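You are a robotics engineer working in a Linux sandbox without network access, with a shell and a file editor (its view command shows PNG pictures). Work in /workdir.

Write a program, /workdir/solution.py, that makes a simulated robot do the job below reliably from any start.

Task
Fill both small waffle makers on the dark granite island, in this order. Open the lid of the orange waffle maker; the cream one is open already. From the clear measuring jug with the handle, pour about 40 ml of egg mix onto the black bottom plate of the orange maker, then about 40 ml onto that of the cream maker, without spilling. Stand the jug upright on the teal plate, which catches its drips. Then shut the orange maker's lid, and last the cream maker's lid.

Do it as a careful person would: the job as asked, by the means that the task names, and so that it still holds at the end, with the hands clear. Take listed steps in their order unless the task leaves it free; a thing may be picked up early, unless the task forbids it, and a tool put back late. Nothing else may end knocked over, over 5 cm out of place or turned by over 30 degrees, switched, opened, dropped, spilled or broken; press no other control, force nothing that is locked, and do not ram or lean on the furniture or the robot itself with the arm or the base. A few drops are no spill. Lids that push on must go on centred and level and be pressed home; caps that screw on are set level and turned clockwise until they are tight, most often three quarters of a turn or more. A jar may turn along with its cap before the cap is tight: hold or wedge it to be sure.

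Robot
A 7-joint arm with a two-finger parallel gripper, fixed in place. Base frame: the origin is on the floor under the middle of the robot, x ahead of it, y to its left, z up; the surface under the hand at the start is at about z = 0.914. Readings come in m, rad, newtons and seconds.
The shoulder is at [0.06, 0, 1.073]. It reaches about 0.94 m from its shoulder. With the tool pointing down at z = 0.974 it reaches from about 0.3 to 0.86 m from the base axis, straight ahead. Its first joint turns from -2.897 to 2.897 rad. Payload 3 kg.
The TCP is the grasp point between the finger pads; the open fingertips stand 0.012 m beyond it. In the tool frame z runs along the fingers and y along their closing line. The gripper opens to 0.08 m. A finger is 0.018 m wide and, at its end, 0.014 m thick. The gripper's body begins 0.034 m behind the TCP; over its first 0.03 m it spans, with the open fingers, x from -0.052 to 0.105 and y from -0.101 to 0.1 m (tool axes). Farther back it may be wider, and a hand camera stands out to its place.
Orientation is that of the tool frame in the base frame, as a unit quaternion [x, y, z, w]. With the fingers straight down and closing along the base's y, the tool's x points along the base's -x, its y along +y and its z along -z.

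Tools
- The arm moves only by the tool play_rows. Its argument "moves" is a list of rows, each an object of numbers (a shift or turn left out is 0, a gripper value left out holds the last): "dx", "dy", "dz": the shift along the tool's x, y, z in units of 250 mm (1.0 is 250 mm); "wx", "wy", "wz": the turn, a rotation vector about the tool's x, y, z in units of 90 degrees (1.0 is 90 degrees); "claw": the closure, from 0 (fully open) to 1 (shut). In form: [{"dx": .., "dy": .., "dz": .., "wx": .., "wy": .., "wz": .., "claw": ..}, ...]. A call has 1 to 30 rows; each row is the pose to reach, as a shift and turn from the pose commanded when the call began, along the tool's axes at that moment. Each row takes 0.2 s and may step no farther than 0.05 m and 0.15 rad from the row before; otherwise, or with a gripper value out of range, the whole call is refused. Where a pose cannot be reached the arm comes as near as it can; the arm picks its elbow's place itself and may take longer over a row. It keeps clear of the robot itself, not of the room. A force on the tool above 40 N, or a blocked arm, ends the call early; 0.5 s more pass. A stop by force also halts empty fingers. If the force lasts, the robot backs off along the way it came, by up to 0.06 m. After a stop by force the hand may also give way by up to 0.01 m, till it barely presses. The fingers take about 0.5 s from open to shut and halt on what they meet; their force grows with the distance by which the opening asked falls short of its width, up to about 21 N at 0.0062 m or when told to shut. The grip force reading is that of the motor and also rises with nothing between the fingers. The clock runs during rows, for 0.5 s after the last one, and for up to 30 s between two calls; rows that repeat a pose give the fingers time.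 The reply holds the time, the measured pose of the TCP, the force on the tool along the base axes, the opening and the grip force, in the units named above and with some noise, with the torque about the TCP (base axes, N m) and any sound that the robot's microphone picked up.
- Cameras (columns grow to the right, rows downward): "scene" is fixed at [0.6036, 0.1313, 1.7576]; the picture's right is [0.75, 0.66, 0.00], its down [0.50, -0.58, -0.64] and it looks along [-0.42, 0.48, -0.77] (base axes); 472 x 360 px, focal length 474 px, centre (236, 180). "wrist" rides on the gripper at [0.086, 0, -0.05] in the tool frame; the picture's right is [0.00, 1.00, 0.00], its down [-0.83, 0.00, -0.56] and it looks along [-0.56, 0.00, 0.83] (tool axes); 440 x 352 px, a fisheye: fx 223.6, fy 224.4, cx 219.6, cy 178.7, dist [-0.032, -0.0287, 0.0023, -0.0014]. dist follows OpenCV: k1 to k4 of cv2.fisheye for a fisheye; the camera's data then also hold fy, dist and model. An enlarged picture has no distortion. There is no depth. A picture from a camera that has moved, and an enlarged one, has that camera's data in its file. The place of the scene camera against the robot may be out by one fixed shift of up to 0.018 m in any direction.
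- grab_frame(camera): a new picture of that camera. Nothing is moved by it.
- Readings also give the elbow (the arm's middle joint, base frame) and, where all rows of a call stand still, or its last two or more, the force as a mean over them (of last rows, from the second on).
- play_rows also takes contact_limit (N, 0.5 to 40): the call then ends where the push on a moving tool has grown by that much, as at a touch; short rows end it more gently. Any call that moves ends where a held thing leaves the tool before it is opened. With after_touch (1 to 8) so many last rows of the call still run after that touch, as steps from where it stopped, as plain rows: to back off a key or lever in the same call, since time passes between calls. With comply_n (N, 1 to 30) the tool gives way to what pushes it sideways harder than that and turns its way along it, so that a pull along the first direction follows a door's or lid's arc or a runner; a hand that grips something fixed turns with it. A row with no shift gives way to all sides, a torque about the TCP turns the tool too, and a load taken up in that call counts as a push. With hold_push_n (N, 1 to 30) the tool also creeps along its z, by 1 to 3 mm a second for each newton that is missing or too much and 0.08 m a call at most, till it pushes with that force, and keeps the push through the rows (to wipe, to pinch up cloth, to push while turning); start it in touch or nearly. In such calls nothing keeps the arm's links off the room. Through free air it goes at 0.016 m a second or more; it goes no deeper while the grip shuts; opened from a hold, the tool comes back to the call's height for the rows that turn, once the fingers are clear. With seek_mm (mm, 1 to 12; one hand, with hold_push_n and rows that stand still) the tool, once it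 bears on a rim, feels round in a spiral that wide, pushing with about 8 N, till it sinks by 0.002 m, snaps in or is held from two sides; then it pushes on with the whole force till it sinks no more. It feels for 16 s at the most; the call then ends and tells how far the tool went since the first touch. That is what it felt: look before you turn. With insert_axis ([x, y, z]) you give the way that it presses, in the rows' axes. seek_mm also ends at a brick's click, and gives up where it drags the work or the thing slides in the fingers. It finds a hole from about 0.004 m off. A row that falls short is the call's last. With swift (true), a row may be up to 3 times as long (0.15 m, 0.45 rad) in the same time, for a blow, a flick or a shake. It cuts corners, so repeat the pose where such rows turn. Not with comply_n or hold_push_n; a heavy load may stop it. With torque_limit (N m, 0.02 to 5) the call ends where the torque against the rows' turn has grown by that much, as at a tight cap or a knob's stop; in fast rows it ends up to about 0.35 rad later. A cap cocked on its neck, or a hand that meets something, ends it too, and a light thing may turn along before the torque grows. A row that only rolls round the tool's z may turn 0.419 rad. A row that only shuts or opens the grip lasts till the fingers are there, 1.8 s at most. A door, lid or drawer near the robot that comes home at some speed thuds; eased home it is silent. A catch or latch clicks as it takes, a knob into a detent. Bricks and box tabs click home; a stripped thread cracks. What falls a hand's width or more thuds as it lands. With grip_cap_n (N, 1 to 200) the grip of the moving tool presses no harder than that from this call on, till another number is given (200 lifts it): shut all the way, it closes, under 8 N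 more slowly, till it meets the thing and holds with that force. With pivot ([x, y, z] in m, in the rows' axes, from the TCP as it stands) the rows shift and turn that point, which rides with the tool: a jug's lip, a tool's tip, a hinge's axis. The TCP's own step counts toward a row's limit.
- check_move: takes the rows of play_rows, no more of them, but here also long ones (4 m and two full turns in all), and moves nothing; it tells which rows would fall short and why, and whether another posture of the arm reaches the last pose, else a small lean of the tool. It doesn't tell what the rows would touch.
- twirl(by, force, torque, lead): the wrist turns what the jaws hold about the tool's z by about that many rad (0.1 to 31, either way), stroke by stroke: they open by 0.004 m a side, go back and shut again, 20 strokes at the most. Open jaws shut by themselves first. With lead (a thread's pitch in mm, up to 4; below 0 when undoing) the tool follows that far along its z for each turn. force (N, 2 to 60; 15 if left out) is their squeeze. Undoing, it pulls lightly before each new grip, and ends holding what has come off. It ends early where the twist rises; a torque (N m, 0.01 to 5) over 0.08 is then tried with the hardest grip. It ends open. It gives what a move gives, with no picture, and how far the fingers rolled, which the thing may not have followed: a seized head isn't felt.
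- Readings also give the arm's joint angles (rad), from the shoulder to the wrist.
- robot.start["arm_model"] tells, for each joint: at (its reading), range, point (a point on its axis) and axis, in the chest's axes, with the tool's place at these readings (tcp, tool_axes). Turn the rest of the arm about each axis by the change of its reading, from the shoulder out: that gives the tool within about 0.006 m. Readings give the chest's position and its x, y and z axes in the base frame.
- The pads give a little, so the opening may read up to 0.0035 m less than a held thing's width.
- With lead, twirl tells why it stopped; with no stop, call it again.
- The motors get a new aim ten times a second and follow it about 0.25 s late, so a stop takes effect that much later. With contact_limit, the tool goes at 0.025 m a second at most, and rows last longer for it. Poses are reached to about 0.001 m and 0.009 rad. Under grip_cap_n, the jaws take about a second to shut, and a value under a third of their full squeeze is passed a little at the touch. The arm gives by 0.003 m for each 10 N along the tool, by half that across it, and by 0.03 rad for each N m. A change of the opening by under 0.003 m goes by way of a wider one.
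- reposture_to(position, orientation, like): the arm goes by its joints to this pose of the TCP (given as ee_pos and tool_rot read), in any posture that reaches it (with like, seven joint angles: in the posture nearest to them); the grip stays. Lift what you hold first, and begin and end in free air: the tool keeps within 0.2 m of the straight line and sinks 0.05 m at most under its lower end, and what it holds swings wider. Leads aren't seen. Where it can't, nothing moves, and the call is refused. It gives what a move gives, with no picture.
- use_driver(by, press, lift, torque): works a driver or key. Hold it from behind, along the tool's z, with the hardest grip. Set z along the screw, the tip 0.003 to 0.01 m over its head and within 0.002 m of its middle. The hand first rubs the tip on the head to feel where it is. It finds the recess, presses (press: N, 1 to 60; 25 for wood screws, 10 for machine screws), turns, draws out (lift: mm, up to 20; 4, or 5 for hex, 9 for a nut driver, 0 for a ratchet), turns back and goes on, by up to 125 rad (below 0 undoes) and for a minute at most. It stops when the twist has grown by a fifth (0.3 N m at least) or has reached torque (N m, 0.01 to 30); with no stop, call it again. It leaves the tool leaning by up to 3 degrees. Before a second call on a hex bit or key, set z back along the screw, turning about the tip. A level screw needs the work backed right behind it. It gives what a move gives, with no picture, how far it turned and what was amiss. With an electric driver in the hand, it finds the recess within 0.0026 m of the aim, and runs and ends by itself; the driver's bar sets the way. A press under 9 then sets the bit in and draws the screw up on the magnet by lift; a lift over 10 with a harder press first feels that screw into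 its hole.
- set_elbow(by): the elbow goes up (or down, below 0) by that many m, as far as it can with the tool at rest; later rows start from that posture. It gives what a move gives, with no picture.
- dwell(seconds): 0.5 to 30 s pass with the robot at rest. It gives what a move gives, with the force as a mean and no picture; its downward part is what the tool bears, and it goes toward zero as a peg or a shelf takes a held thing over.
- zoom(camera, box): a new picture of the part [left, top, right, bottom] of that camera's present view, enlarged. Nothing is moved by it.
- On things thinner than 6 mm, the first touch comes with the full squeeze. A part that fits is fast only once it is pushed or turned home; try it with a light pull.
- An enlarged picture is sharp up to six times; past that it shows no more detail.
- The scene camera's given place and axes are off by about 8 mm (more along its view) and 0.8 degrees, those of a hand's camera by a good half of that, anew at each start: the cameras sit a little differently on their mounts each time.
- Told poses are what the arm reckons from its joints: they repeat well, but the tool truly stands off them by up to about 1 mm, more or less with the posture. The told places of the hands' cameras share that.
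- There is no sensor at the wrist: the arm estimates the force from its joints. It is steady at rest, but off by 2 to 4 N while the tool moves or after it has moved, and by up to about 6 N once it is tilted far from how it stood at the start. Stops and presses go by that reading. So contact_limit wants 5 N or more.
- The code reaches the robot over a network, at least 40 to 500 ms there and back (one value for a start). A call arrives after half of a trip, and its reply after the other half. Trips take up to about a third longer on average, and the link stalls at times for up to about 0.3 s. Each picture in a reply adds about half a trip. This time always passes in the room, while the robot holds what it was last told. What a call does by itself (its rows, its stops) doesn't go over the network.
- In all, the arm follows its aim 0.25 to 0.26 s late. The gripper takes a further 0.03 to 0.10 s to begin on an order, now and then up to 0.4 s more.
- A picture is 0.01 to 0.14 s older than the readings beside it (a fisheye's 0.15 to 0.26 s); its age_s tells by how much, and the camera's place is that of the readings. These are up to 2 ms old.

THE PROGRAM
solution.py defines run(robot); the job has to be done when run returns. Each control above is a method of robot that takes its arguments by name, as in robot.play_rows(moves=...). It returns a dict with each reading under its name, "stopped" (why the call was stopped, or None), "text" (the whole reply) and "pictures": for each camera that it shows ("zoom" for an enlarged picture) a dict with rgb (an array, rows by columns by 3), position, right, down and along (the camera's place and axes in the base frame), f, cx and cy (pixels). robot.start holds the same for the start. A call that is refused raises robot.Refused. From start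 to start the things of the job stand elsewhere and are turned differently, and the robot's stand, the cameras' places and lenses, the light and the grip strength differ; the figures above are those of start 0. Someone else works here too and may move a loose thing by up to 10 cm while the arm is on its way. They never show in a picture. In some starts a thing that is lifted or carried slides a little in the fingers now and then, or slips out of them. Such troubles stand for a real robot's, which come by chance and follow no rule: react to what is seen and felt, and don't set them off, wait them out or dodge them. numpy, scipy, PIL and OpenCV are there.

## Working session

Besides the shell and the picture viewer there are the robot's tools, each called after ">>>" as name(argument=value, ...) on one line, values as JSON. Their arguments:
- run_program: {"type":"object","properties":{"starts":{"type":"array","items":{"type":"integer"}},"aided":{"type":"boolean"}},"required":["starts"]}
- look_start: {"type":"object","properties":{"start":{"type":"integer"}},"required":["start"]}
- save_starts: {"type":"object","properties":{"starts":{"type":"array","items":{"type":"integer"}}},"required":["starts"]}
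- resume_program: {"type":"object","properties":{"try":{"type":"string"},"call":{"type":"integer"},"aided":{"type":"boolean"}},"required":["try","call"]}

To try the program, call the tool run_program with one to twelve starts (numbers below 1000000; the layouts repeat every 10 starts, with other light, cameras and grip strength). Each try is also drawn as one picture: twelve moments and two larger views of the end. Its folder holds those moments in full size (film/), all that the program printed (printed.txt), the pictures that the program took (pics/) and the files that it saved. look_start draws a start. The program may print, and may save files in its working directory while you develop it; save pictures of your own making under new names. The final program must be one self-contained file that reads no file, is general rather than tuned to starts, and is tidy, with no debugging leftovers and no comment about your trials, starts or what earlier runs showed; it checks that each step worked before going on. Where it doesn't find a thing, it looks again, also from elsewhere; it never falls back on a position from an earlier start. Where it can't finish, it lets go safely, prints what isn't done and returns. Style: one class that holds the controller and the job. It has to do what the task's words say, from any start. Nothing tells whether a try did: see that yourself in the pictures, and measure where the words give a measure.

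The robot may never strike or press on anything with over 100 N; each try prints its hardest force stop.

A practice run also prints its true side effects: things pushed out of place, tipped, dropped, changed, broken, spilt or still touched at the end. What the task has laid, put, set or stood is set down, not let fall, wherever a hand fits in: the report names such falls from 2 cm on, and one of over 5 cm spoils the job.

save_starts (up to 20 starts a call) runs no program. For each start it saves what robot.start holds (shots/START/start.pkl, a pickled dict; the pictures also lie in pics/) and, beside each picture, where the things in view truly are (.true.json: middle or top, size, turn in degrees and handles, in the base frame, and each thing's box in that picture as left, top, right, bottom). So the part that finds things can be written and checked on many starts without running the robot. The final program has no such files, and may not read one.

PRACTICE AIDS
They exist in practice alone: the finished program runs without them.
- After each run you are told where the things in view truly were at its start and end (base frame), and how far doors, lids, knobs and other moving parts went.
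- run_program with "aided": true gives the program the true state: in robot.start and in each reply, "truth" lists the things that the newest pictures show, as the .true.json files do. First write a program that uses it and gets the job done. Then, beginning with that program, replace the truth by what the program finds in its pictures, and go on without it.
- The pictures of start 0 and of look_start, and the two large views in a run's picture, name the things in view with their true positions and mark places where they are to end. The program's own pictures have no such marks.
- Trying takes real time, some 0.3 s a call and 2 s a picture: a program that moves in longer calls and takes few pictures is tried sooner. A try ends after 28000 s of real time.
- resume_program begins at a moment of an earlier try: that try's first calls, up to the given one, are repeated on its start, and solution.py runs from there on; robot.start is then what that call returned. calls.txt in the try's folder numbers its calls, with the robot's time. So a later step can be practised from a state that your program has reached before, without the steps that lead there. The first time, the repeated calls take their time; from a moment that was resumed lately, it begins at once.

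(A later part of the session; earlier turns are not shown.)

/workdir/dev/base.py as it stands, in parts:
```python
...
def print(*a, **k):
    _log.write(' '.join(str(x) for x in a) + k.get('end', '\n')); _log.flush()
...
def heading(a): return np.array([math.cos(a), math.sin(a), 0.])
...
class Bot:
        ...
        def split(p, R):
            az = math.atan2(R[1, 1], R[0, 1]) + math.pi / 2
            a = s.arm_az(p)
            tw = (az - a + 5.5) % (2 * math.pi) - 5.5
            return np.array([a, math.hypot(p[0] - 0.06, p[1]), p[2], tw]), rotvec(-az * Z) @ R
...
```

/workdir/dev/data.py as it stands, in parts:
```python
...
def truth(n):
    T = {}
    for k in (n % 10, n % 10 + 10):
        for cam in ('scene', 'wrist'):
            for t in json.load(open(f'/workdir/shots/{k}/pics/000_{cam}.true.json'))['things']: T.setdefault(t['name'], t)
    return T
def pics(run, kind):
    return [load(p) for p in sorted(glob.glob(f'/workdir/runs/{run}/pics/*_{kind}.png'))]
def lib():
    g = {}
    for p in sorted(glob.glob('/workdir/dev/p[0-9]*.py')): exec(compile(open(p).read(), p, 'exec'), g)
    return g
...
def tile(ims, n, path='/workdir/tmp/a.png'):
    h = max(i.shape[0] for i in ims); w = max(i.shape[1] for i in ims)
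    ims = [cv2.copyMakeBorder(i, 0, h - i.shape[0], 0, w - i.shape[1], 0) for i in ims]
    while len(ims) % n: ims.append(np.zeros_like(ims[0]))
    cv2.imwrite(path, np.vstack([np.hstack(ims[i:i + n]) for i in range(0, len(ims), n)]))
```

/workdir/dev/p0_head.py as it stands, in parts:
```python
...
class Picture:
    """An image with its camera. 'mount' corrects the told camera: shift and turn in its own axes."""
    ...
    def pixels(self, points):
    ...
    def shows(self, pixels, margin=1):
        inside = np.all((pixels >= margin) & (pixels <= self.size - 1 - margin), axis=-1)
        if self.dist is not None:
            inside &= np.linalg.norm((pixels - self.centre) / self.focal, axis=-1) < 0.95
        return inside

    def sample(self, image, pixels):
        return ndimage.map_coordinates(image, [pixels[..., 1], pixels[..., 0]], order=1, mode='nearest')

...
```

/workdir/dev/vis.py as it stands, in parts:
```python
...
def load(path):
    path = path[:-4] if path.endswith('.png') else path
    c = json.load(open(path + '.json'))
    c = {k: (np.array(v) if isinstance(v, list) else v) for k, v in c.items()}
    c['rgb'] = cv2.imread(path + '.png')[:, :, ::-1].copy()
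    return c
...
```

View /workdir/tmp/a.png

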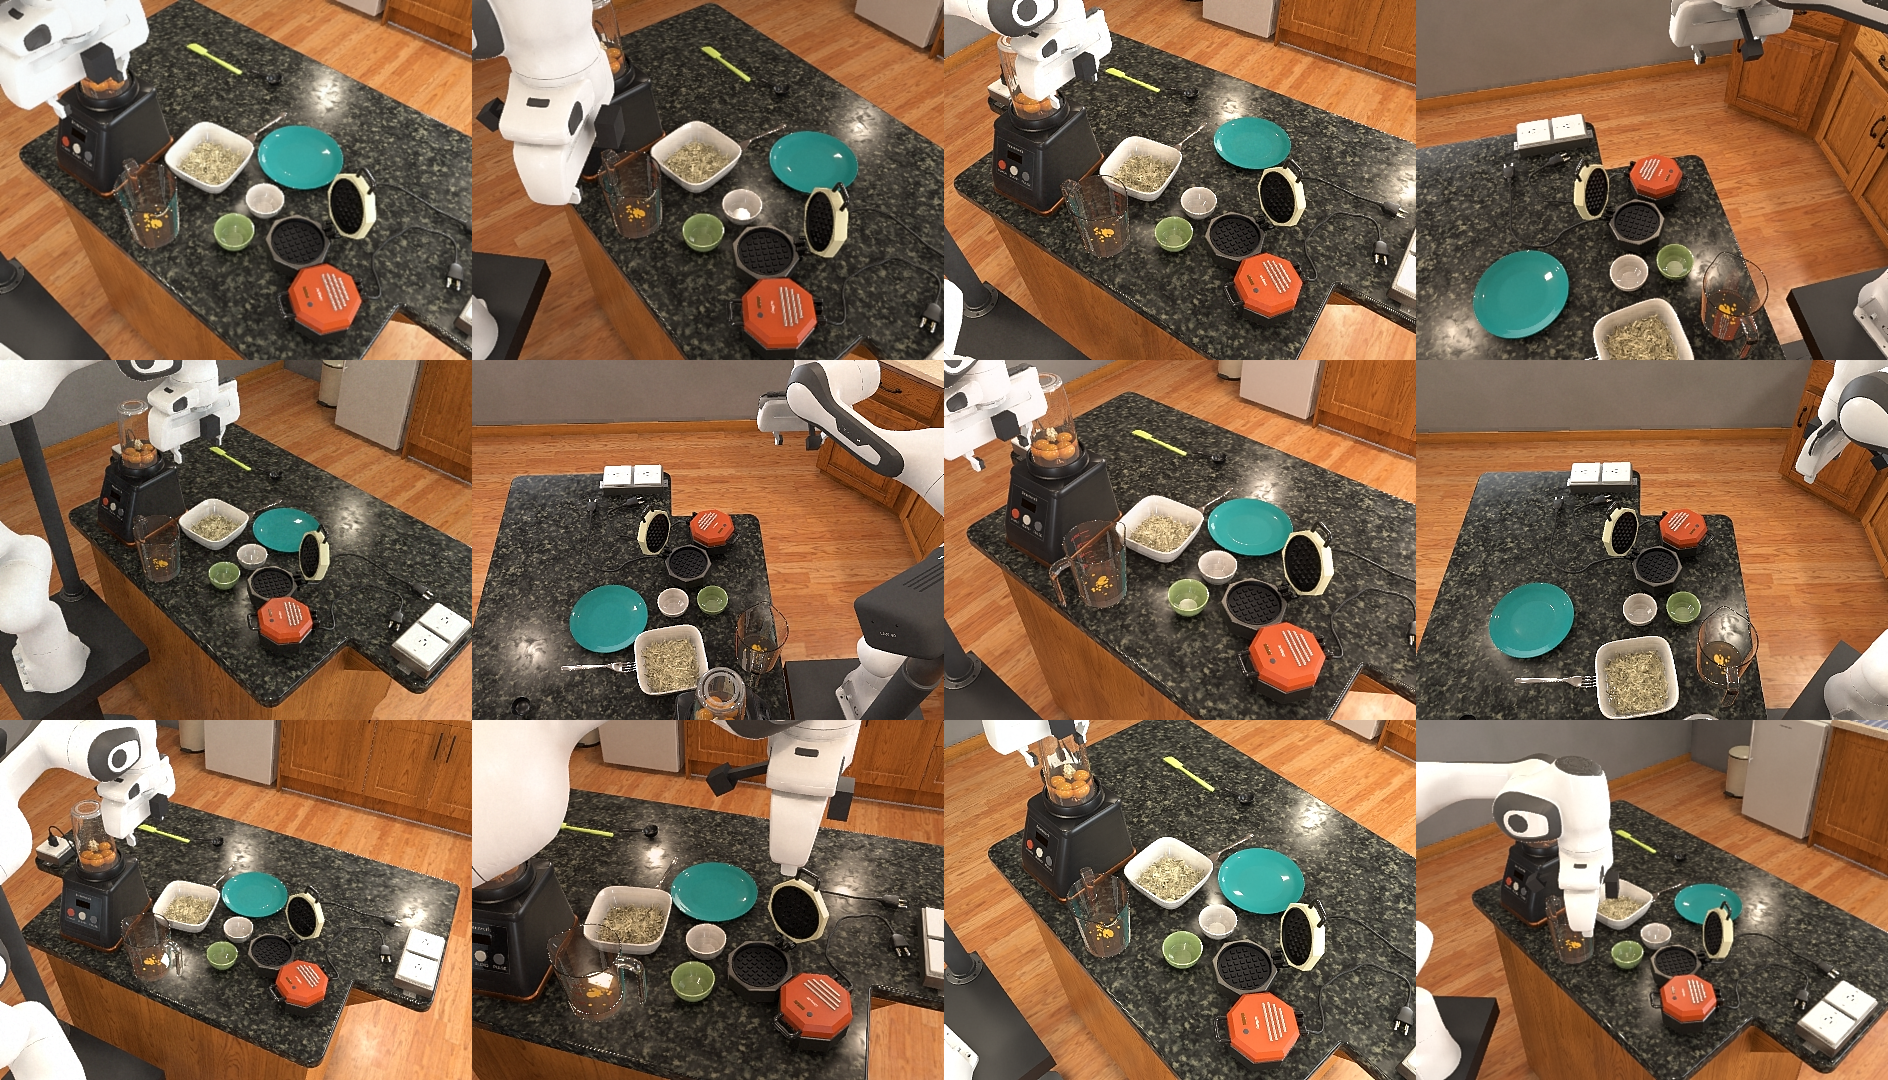

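```bash
cd /workdir; python3 - <<'E'
import sys; sys.path.insert(0,'dev')
from data import *
fs=sorted(glob.glob('runs/009_start0/pics/*.png'))[2:]
print(fs)
tile([cv2.imread(f) for f in fs],4,'tmp/a.png')
fs=sorted(glob.glob('runs/020_start5/pics/*_wrist.png'))[1:]
print([f[-13:-10] for f in fs])
tile([cv2.resize(cv2.imread(f),None,fx=.7,fy=.7,interpolation=cv2.INTER_AREA) for f in fs],6,'tmp/b.png')
E
```

```text
['runs/009_start0/pics/004_wrist.png', 'runs/009_start0/pics/006_zoom.png', 'runs/009_start0/pics/007_zoom.png', 'runs/009_start0/pics/011_wrist.png', 'runs/009_start0/pics/012_zoom.png', 'runs/009_start0/pics/015_wrist.png', 'runs/009_start0/pics/016_zoom.png', 'runs/009_start0/pics/017_zoom.png', 'runs/009_start0/pics/022_wrist.png', 'runs/009_start0/pics/023_zoom.png', 'runs/009_start0/pics/027_wrist.png', 'runs/009_start0/pics/028_zoom.png', 'runs/009_start0/pics/029_zoom.png']
['004', '008', '016', '019', '027', '035', '039', '044', '048', '053', '056', '062', '068', '072', '085', '090', '093', '106', '109', '113', '117', '121', '124', '130', '133', '141', '144', '148', '156', '159']
```

View /workdir/tmp/a.png

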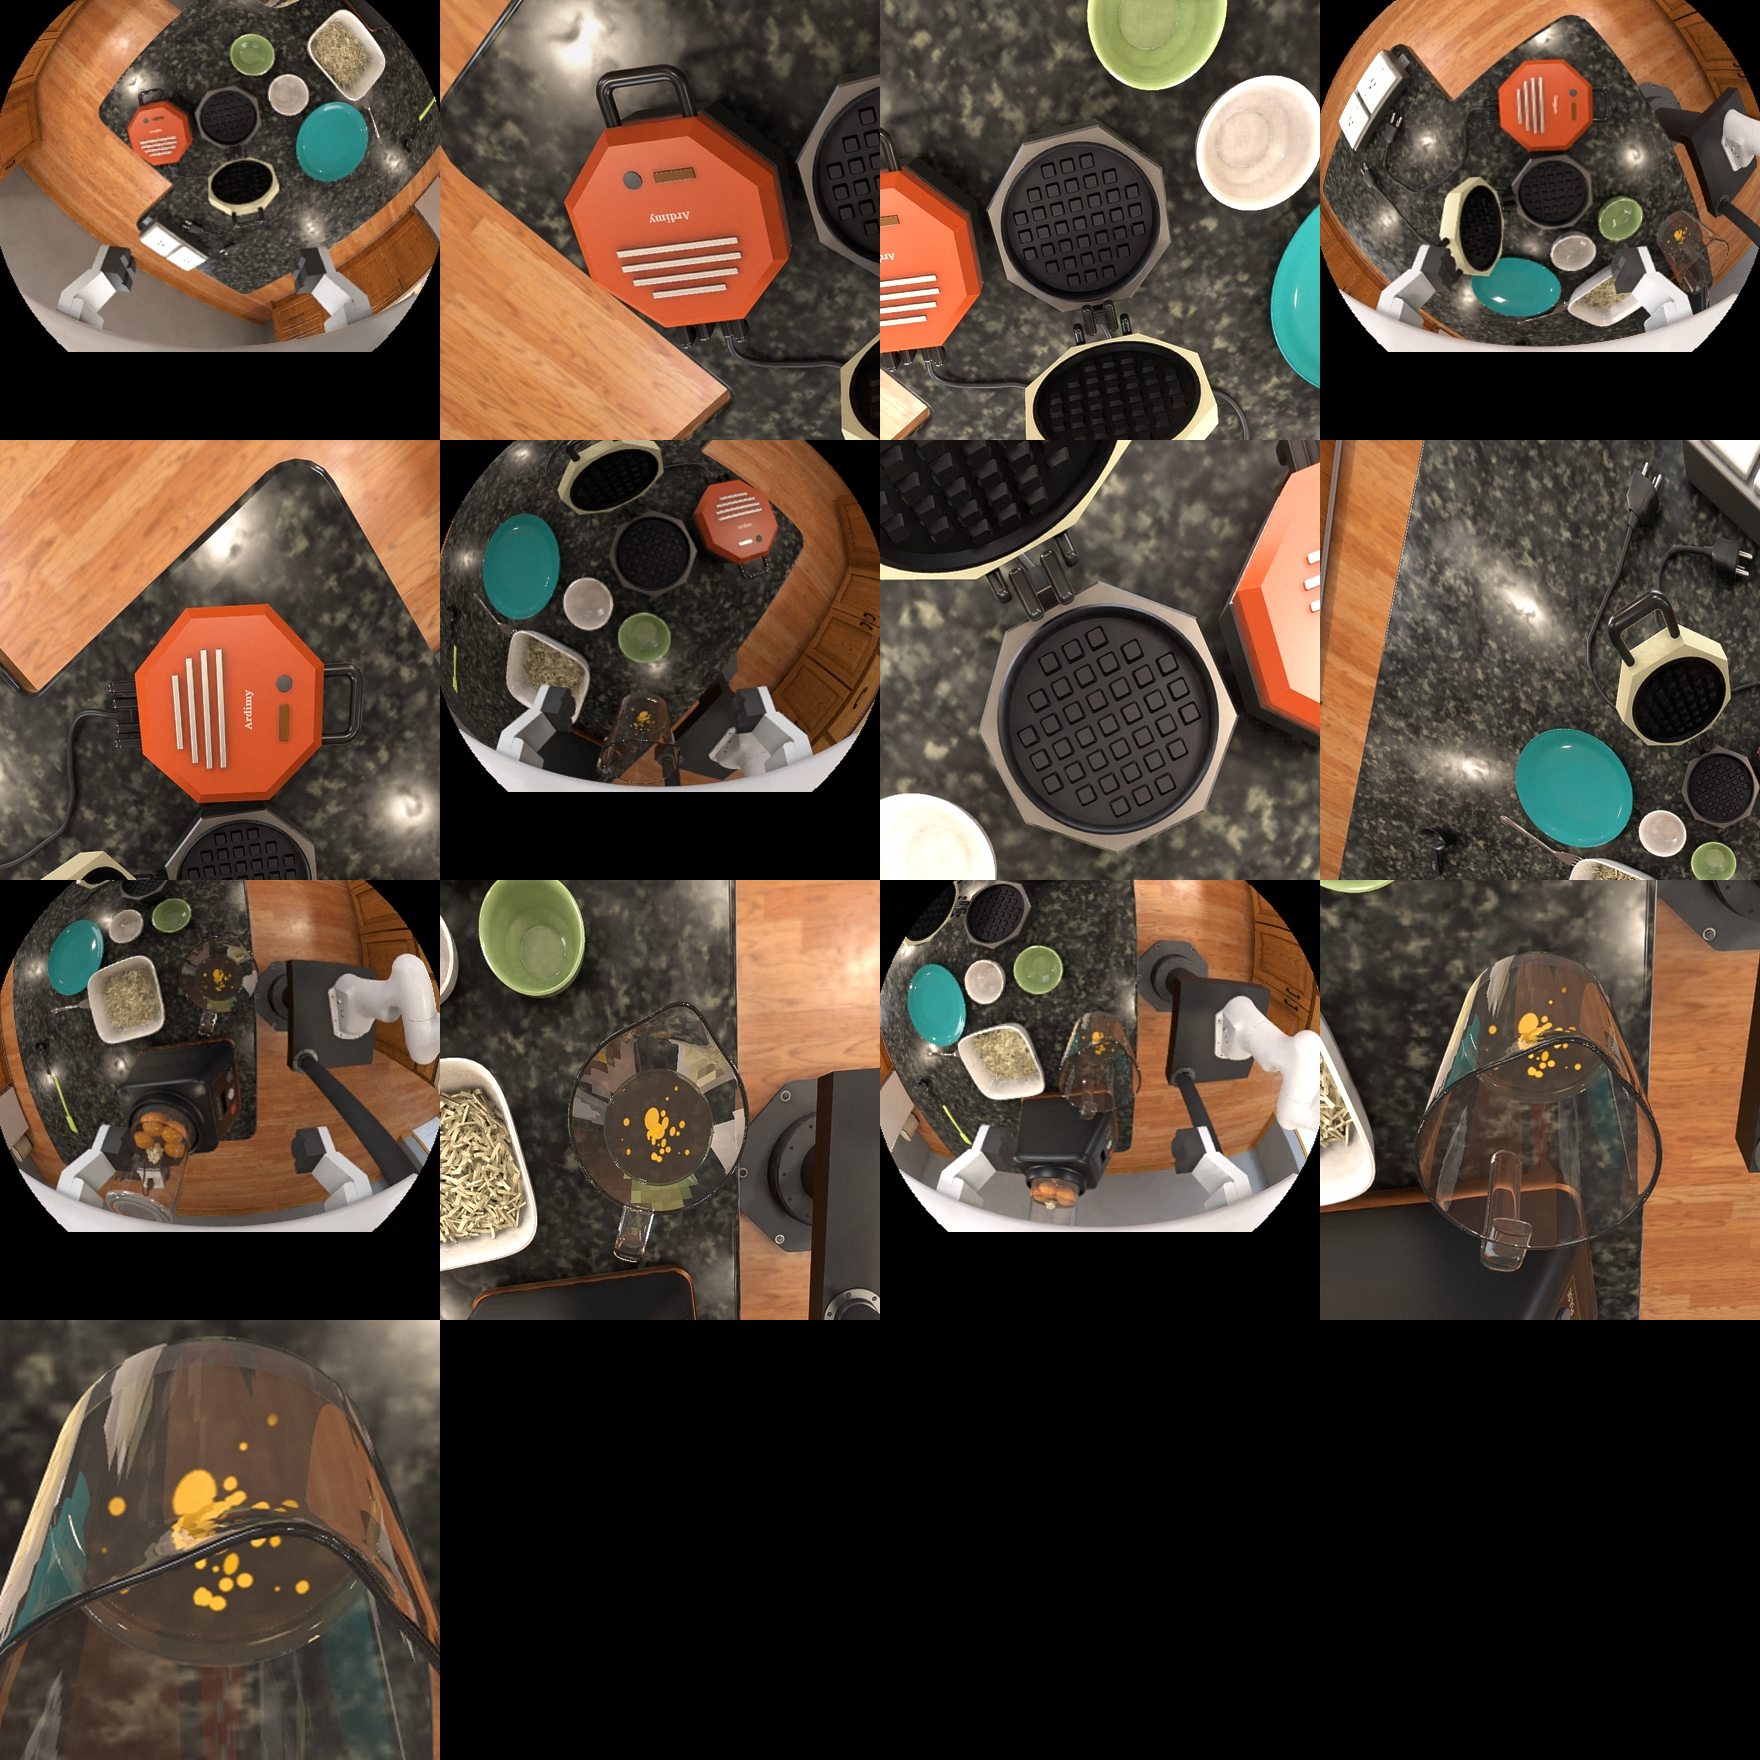

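View /workdir/tmp/b.png

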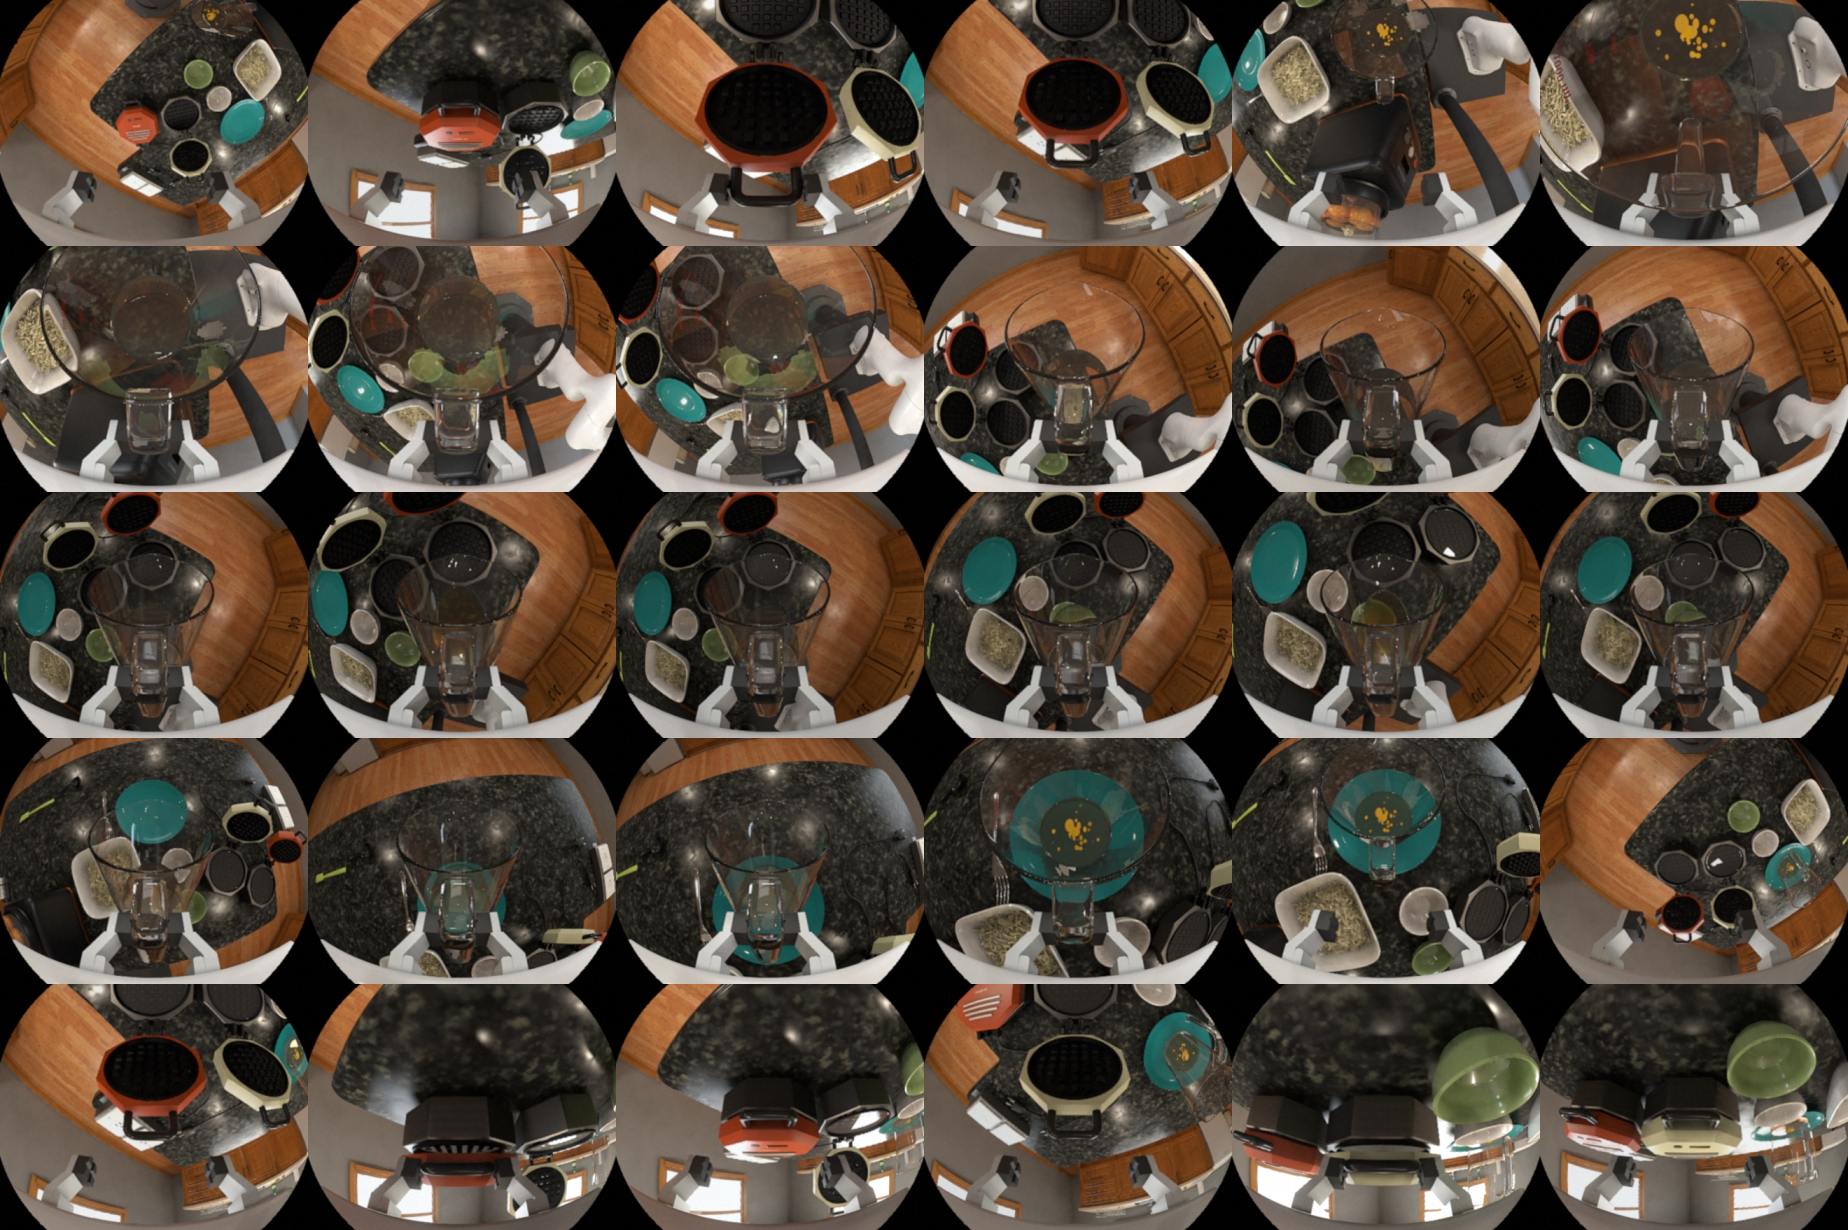

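```bash
cd /workdir
python3 - <<'E'
import sys; sys.path.insert(0,'dev')
from data import *
ims=[]
for n in (1,2,3,4,5,7,9):
    Z=sorted(glob.glob(f'runs/020_start{n}/pics/*_zoom.png'))
    ims+= [cv2.resize(cv2.imread(f),None,fx=.7,fy=.7,interpolation=cv2.INTER_AREA) for f in Z[:3]]
tile(ims,6,'tmp/a.png')
E
cat runs/020_start5/log.txt | cut -c1-150; for n in $(seq 0 19); do python3 -c "
import pickle,math,numpy as np
s=pickle.load(open('shots/$n/start.pkl','rb'));p=s['ee_pos'];print($n,p,round(math.degrees(math.atan2(p[1],p[0]-.06))),round(math.hypot(p[1],p[0]-.06),2),np.round(s['tool_rot'],2),np.round(s['joint angles'],1))"; done
```

```text
  maker moved [0. 0. 0.]
lid orange 0.0497 95.4 102.0 [-0.      0.0008  0.    ] -1
jug moved [0. 0. 0.]
shut t 43.0 tilt 0 phi 0.1 pinch 0.0908 0.1187 0.0003 gap 0.022 19.7 [ 1.4 -0.6  0.3  2.7  0.2  1.  -1.4]
lift t 47.6 tilt 28 phi 28.1 pinch 0.0903 0.1203 0.0003 gap 0.022 20.2 [ 1.4 -0.7  0.3  2.6  0.2  1.2 -1.4]
hub t 55.7 tilt 29 phi 29.1 pinch 0.0921 0.1197 -0.0004 gap 0.022 19.7 [ 1.1 -0.5 -0.2  2.2 -0.1  1.4 -1.9]
turned t 59.4 tilt 29 phi 28.8 pinch 0.0908 0.1199 -0.0004 gap 0.022 19.5 [ 1.1 -0.4 -0.1  2.2 -0.1  1.4 -1.8]
45 t 64.8 tilt 23 phi 68.1 pinch 0.0917 0.1227 -0.0003 gap 0.022 19.6 [ 1.  -0.5  0.2  2.4 -0.7  1.3 -1.4]
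ratchet t 67.7 tilt 29 phi 80.3 pinch 0.0913 0.1239 0.0003 gap 0.022 19.8 [ 1.  -0.5  0.2  2.4 -0.8  1.3 -1.3]
carry t 72.5 tilt 45 phi 80.2 pinch 0.091 0.1242 -0.0002 gap 0.022 32.7 [ 1.  -0.5  0.1  2.3 -0.6  1.3 -1.5]
above t 79.3 tilt 50 phi 80.1 pinch 0.0906 0.1233 -0.0001 gap 0.022 32.7 [ 1.2 -0.7 -0.2  2.5 -0.5  0.9 -2.4]
near t 83.4 tilt 64 phi 80.2 pinch 0.0912 0.1238 0.0002 gap 0.022 32.8 [ 1.3 -0.4 -0.4  2.3 -0.3  0.9 -2.6]
after t 101.7 tilt 50 phi 79.9 pinch 0.0902 0.1236 -0.0004 gap 0.022 32.6 [ 1.3 -0.7 -0.3  2.5 -0.5  0.9 -2.4]
above t 106.3 tilt 50 phi 80.0 pinch 0.0905 0.1232 0.0004 gap 0.022 32.7 [ 1.4 -0.6 -0.1  2.5 -0.4  0.9 -2.3]
near t 110.3 tilt 64 phi 80.1 pinch 0.0912 0.1238 0.0005 gap 0.022 32.8 [ 1.4 -0.4 -0.2  2.3 -0.3  1.  -2.5]
after t 130.4 tilt 51 phi 80.8 pinch 0.0916 0.1228 -0.0004 gap 0.022 32.9 [ 1.4 -0.6 -0.1  2.5 -0.5  0.9 -2.3]
to plate t 135.3 tilt 39 phi 80.1 pinch 0.0911 0.1225 0.0003 gap 0.022 32.7 [ 1.7 -0.6 -0.3  2.5 -0.4  0.5 -2.9]
over plate t 139.9 tilt 36 phi 80.8 pinch 0.0913 0.1223 -0.0001 gap 0.022 32.5 [ 1.8  0.2 -0.5  1.9  0.2  0.3 -3.3]
toe t 145.5 tilt 34 phi 80.0 pinch 0.0906 0.1235 0.0005 gap 0.022 32.3 [ 1.7  0.3 -0.4  2.   0.4  0.1 -3.4]
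down t 151.7 tilt 2 phi 37.0 pinch 0.0922 0.1221 0.0003 gap 0.022 33.3 [ 1.8  0.1 -0.5  2.3  0.1  0.2 -3.2]
[-1.2, 1.0, 4.1]
([0.215, 0.679, 0.993], -103.0, 0, [[0.197, 0.6, 1.0]], [0.92, 1.065]) [0.22  0.695 0.921]
  maker moved [0. 0. 0.]
lid orange 0.0497 3.1 -0.0 [-0.001  0.001  0.   ] 0
  maker moved [0. 0. 0.]
lid cream 0.05 2.6 -0.0 [-0.0021 -0.0003  0.    ] -1
0 [0.124, 0.3765, 1.3431] 80 0.38 [0. 1. 0. 0.] [ 1.3 -0.5  0.1  1.8  0.   1.8  1.4]
1 [0.4297, 0.0201, 1.3092] 3 0.37 [ 0.  1. -0.  0.] [ 0.  -0.5  0.   2.   0.   1.7  0. ]
2 [-0.0291, 0.484, 1.2286] 100 0.49 [-0.  1.  0.  0.] [ 0.7 -0.4  0.9  1.9  0.3  1.5  1.5]
3 [0.3639, 0.4036, 1.3536] 53 0.51 [0. 1. 0. 0.] [ 0.9 -0.1  0.   1.4  0.   1.8  0.9]
4 [0.2453, 0.3679, 1.3459] 63 0.41 [ 0.  1.  0. -0.] [ 1.  -0.4  0.1  1.7  0.   1.8  1.1]
5 [0.4296, 0.225, 1.3337] 31 0.43 [ 0.  1. -0. -0.] [ 0.5 -0.3  0.1  1.7  0.   1.7  0.5]
6 [-0.1106, 0.3954, 1.228] 113 0.43 [0. 1. 0. 0.] [ 1.8 -0.4  0.1  2.1  0.   1.5  1.9]
7 [0.3847, -0.0956, 1.2692] -16 0.34 [0. 1. 0. 0.] [-0.1 -0.7 -0.1  2.2 -0.1  1.6 -0.2]
8 [0.0583, 0.4139, 1.3471] 90 0.41 [0. 1. 0. 0.] [ 1.1 -0.4  0.3  1.7  0.1  1.8  1.4]
9 [0.3992, 0.3805, 1.3365] 48 0.51 [ 0.  1. -0.  0.] [ 0.8 -0.1  0.   1.5  0.   1.8  0.8]
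10 [-0.0243, 0.4843, 1.3012] 100 0.49 [ 0.  1. -0.  0.] [ 1.8 -0.2 -0.   1.7 -0.   1.6  1.7]
11 [0.5073, -0.0268, 1.258] -3 0.45 [0. 1. 0. 0.] [-0.  -0.3 -0.   2.  -0.   1.5 -0.1]
12 [0.341, 0.3792, 1.3503] 53 0.47 [0. 1. 0. 0.] [ 0.9 -0.2  0.   1.5  0.   1.8  0.9]
13 [-0.0205, 0.4848, 1.2819] 99 0.49 [-0.  1.  0.  0.] [ 0.4 -0.5  1.   1.7  0.4  1.7  1.4]
14 [0.4325, 0.1447, 1.3488] 21 0.4 [0. 1. 0. 0.] [ 0.3 -0.4  0.1  1.8  0.   1.8  0.3]
15 [0.4011, 0.0871, 1.2634] 14 0.35 [0. 1. 0. 0.] [ 0.1 -0.6  0.1  2.2  0.1  1.6  0.2]
16 [-0.0581, 0.5281, 1.2864] 103 0.54 [0. 1. 0. 0.] [ 1.6 -0.   0.2  1.5  0.   1.6  1.8]
17 [0.2507, 0.2916, 1.3016] 57 0.35 [-0.  1.  0.  0.] [ 0.8 -0.6  0.1  2.1  0.1  1.7  0.9]
18 [0.2054, 0.4395, 1.3417] 72 0.46 [0. 1. 0. 0.] [ 1.2 -0.2  0.   1.6  0.   1.7  1.2]
19 [0.3217, 0.3361, 1.2743] 52 0.43 [0. 1. 0. 0.] [ 0.9 -0.4  0.   2.   0.   1.6  0.9]
```

View /workdir/tmp/a.png

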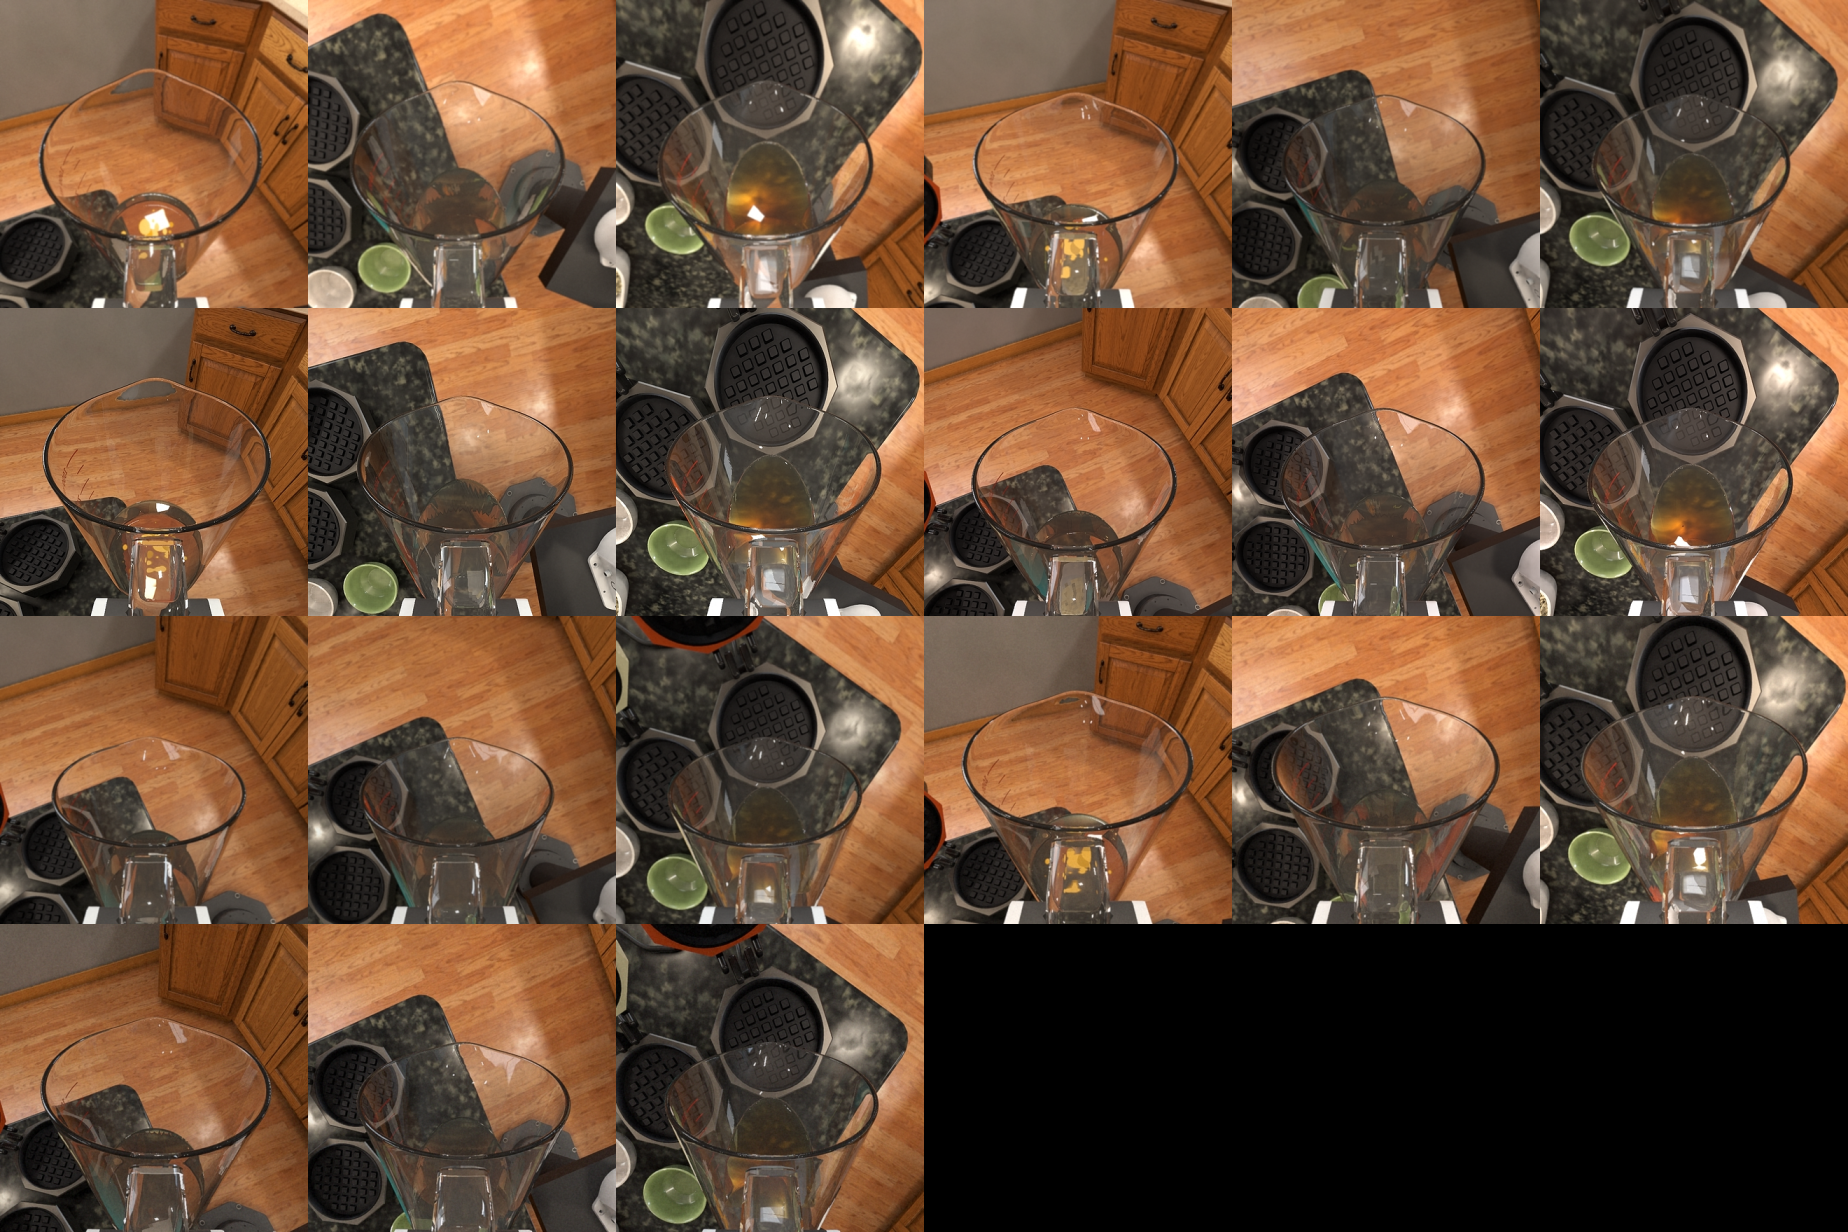

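```bash
cd /workdir; cat >> dev/data.py <<'E'
from scipy.spatial.transform import Rotation as Rot
def start(n): return pickle.load(open(f'/workdir/shots/{n}/start.pkl', 'rb'))
def tool_of(n, c):
    s = start(n); w = s['pictures']['wrist']; R0 = Rot.from_quat(s['tool_rot']).as_matrix()
    A0 = np.column_stack([w['right'], w['down'], w['along']]); A = np.column_stack([c['right'], c['down'], c['along']])
    R = Rot.from_matrix(A @ A0.T @ R0).as_matrix()
    return c['position'] - R @ R0.T @ (np.array(w['position']) - s['ee_pos']), R
def draw(P, curves, scale=1, colour=(0, 255, 0), im=None):
    if im is None: im = cv2.resize(P.rgb[:, :, ::-1].astype(np.uint8), None, fx=scale, fy=scale, interpolation=cv2.INTER_CUBIC)
    for u in P.pixels(curves.reshape(-1, 3)):
        cv2.circle(im, tuple(int(round(((v + 0.5) * scale - 0.5) * 4)) for v in np.clip(u, -999, 9999)), 3, colour, -1, shift=2)
    return im
MOUNTS = pickle.load(open('/workdir/tmp/mounts.pkl', 'rb'))
E
cat > tmp/t_rim.py <<'E'
import sys; sys.path.insert(0,'dev')
from data import *
from scipy.optimize import minimize
L=lib(); Picture=L['Picture']; heading=L['heading']
def field(P,blur):
    lg=np.log(cv2.GaussianBlur(P.grey,(0,0),0.7)+20)
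    g=cv2.Sobel(lg,cv2.CV_32F,1,0)/8+1j*cv2.Sobel(lg,cv2.CV_32F,0,1)/8
    f=g**2/(abs(g)**2+0.04**2)
    return cv2.GaussianBlur(f.real,(0,0),blur),cv2.GaussianBlur(f.imag,(0,0),blur)
def score(P,F,pts):
    u=P.pixels(pts); d=np.roll(u,-1,-2)-np.roll(u,1,-2); d=d[...,0]+1j*d[...,1]; d=d**2/abs(d)**2
    return -((P.sample(F[0],u)*d.real+P.sample(F[1],u)*d.imag)*P.shows(u)).mean(-1)
A=np.radians(np.arange(-180,180,3.))
def rim(s):
    R,amp,w,dip,pw=s; b=np.exp(-abs(A/w)**pw); r=R+amp*b
    return np.stack([-r*np.cos(A),r*np.sin(A),0.144-dip*b],-1)
def climb(f,x0,st):
    n=len(x0); r=minimize(lambda u:-f(x0+u*st),np.zeros(n),method='Nelder-Mead',options=dict(initial_simplex=np.vstack([np.zeros(n),np.eye(n)]),xatol=.02,fatol=1e-5)); return x0+r.x*st,-r.fun
def held(p,R,v):
    t=v[0]; er=np.array([-math.cos(t),0,-math.sin(t)]); ez=np.array([math.sin(t),0,-math.cos(t)])
    M=R@np.column_stack([er,np.cross(ez,er),ez]); return p-M@np.array([v[1],v[3],v[2]]),M
def standing(v):
    h=heading(v[2]); return np.array([v[0],v[1],0.914+v[3]]),np.column_stack([h,np.cross([0,0,1],h),[0,0,1]])
items=[]
for n in (1,2,3,4,5,7,9):
    log=[l.split() for l in open(f'runs/020_start{n}/log.txt') if l.split()[0] in('ratchet','carry','near')]
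    for c,l in zip(pics(f'020_start{n}','zoom'),log):
        P=Picture(c,MOUNTS[n]); p,R=tool_of(n,c); v=np.array([math.radians(float(l[6])),float(l[8]),float(l[9]),0])
        items.append([n,l[0],P,field(P,1.5),(lambda v,p=p,R=R:held(p,R,v)),v,v.copy(),np.array([.01,.001,.001,.001])])
for n in (0,1,2,3,4,5,7,8,9):
    j=truth(n)['measuring jug']; yaw=math.radians(j['yaw']); c0=np.array(j['centre'])-0.0145*heading(yaw)
    for c in pics(f'009_start{n}','zoom')[-3:-1]:
        P=Picture(c,MOUNTS[n]); v=np.array([c0[0],c0[1],yaw,0])
        items.append([n,'top',P,field(P,1.5),standing,v,v.copy(),np.array([.001,.001,.02,.001])])
s=np.array([0.058,0.011,0.35,0.0,2.])
def sc(it,v,pts):
    o,M=it[4](v); return score(it[2],it[3],o+pts@M.T)
for k in range(3):
    pts=rim(s)
    for it in items: it[6],_=climb(lambda v:sc(it,v,pts),it[6],it[7])
    s,f=climb(lambda s:np.mean([sc(it,it[6],rim(s)) for it in items]),s,np.array([.0005,.001,.05,.001,.2])); print(s,f)
for it in items:
    d=it[6]-it[5]; d=d*([57.3,1e3,1e3,1e3] if it[1]!='top' else [1e3,1e3,57.3,1e3]); print(it[0],it[1],d.round(1),round(sc(it,it[6],rim(s)),2))
ims=[]
for it in items[::6]:
    o,M=it[4](it[6]); ims.append(draw(it[2],(o+rim(s)@M.T)[::2]))
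tile(ims,4)
E
python3 tmp/t_rim.py
```

```text
[0.058  0.0122 0.3065 0.     1.8269] 0.5821692587757391
[0.058  0.0122 0.3025 0.     1.8385] 0.583494164881783
[0.058  0.0122 0.3012 0.0001 1.8528] 0.5836263390501385
1 ratchet [-1.7 -0.4  1.3 -1.6] 0.68
1 carry [ 0.9 -1.7 -5.  -0.9] 0.61
1 near [-1.3  1.3  2.1 -1. ] 0.6
1 near [-1.2  0.8  1.3 -1.1] 0.62
2 ratchet [-0.2  1.  -0.2 -0.7] 0.71
2 carry [-0.6 -0.4 -1.  -0.6] 0.6
2 near [-0.8  1.   0.6 -0.5] 0.56
2 near [-1.1  0.4  0.2 -0.6] 0.6
3 ratchet [-0.   0.9 -1.1 -0.2] 0.72
3 carry [-0.5 -0.5 -1.  -0.3] 0.68
3 near [-0.8  0.2  0.7 -0.5] 0.6
3 near [-0.8  1.1  0.4 -0.7] 0.61
4 ratchet [-1.   0.3  2.1 -1.6] 0.71
4 carry [-0.2 -1.5  0.8 -1.3] 0.64
4 near [-1.  -0.3  2.6 -1.5] 0.59
4 near [-1.2  0.2  2.8 -1.5] 0.62
5 ratchet [ 0.3 -0.5 -1.6 -0.9] 0.67
5 carry [ 0.5 -0.1 -1.9 -0.9] 0.61
5 near [-0.6  1.8  1.6 -1.4] 0.54
5 near [-0.6  1.9  1.8 -1.3] 0.59
7 ratchet [-0.7 -0.4  1.7 -1.2] 0.71
7 carry [-0.3 -0.8  0.3 -1.3] 0.65
7 near [-0.5 -1.  -0.  -0.9] 0.58
7 near [-0.9  0.7  1.  -1.6] 0.63
9 ratchet [-0.4  1.1  1.1 -1.2] 0.69
9 carry [-0.4 -0.9 -0.2 -0.7] 0.61
9 near [-1.3  0.7  1.9 -1.1] 0.55
9 near [-1.4  1.1  1.9 -1.2] 0.61
0 top [ 0.5 -0.1  1.1 -2.3] 0.59
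0 top [ 0.6  1.4 -0.5  2. ] 0.51
1 top [-1.2 -1.2  0.9 -2.9] 0.48
1 top [ 0.9 -1.9  0.9  3.4] 0.47
2 top [-0.1 -1.5  0.8 -2.1] 0.55
2 top [2.4 0.4 1.5 4. ] 0.49
3 top [ 0.9 -1.5  0.4 -0.7] 0.55
3 top [-0.5 -0.6  0.1  0.8] 0.52
4 top [-0.6  0.1 -0.2 -0.8] 0.53
4 top [1.3 1.1 1.7 4.1] 0.5
5 top [ 0.3 -0.4 -0.8 -1.6] 0.5
5 top [ 0.3 -1.9  1.3  1.7] 0.49
7 top [-1.1 -0.1  0.4 -1.7] 0.54
7 top [-0.4 -2.3 -1.7  4. ] 0.49
8 top [ 0.1 -0.6 -0.1 -0.4] 0.55
8 top [ 2.9  1.1 -0.9  3.8] 0.53
9 top [-0.   0.4 -0.4 -2.2] 0.5
9 top [ 0.7 -0.8 -0.5  2.2] 0.48
```

View /workdir/tmp/a.png

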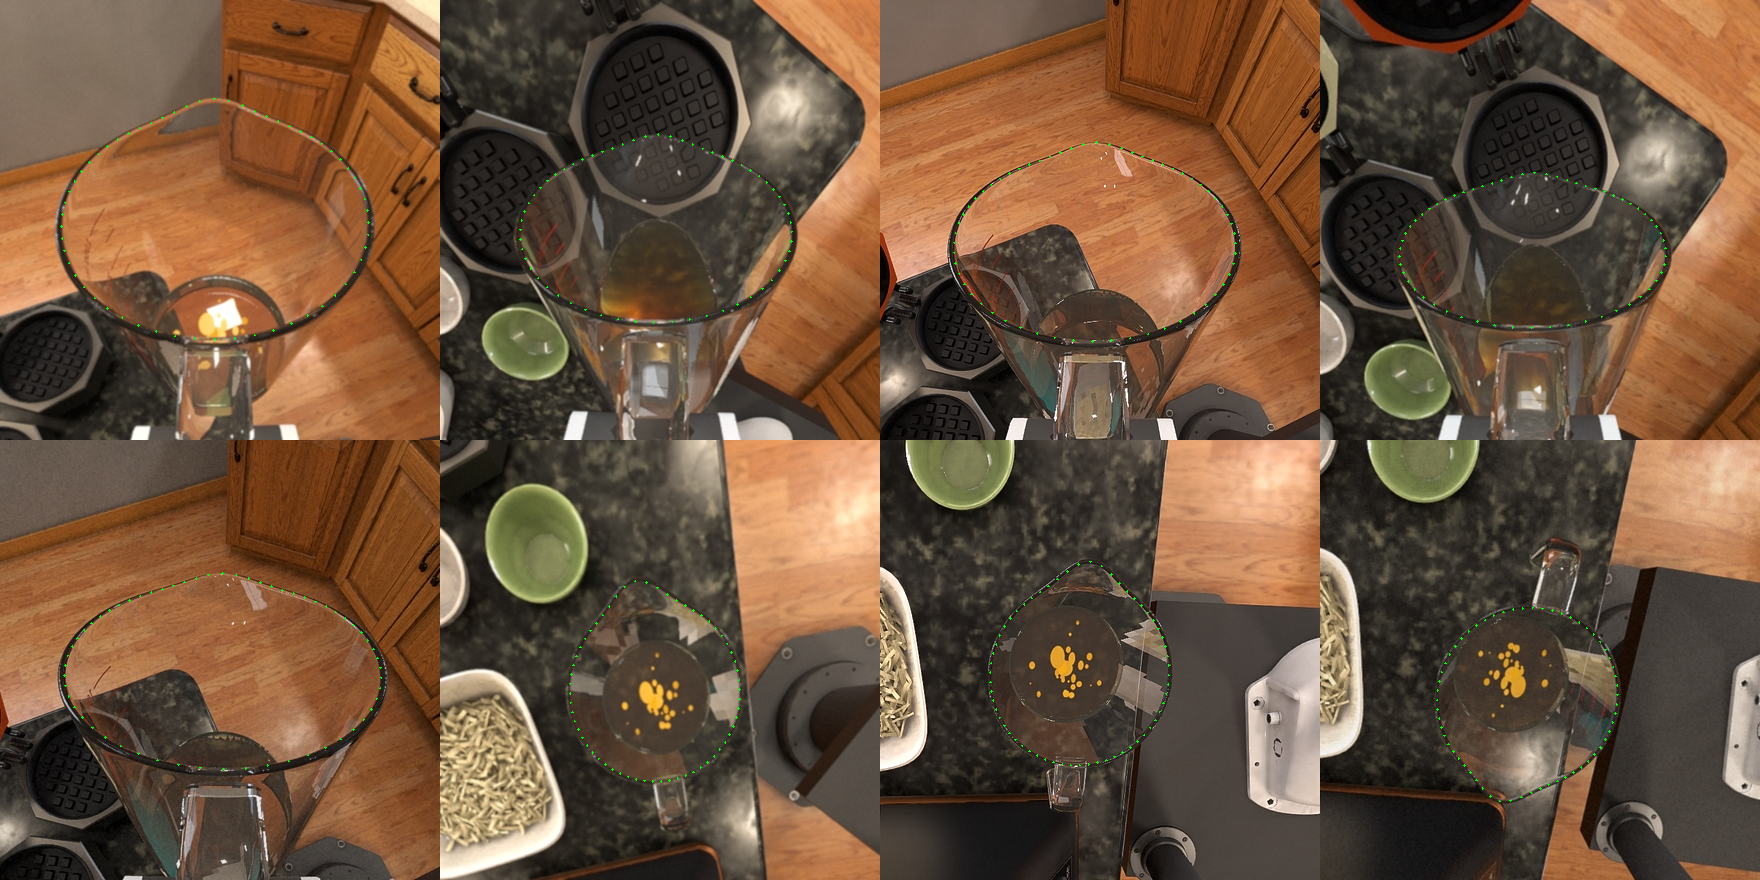

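```bash
cd /workdir; cat > tmp/t_col.py <<'E'
import sys; sys.path.insert(0,'dev')
from data import *
def idx(rgb):
    r,g,b=cv2.GaussianBlur(rgb.astype(np.float32),(0,0),0.6).transpose(2,0,1); s=np.maximum(r,g)+25
    ramp=lambda v,a,c:np.clip((v-a)/(c-a),0,1)
    orange=ramp((r-2*g+b)/s,0.12,0.24)*ramp((r-g)/s,0.15,0.3)
    teal=ramp((np.minimum(g,b*1.2)-r)/s,0.12,0.3)
    yolk=ramp((g-b)/s,0.28,0.4)*ramp((r-g)/s,0.02,0.1)*ramp(g/s,0.5,0.58)
    cream=ramp(g,60,100)*ramp((g-b)/s,0.06,0.12)*ramp((r-g)/s,0.2,0.14)*ramp((r-g)/s,-0.06,0.0)
    return orange,teal,yolk,cream
ims=[]
for c in [load('shots/3/pics/000_scene'),load('shots/15/pics/000_scene'),load('shots/18/pics/000_scene'),load('runs/009_start0/pics/004_wrist'),load('runs/009_start8/pics/011_wrist') if 0 else pics('009_start8','wrist')[2],pics('020_start5','wrist')[3],pics('020_start3','wrist')[3],pics('020_start5','wrist')[-1],pics('020_start9','wrist')[-3],pics('020_start5','wrist')[2]]:
    o,t,y,cr=idx(c['rgb']); vis_=np.stack([t*255+cr*200,t*255+y*255+cr*200,o*255+y*255+cr*200],-1).clip(0,255).astype(np.uint8)
    ims+=[c['rgb'][:,:,::-1],vis_]
tile(ims,4)
E
python3 tmp/t_col.py
```

```text
(no output)
```

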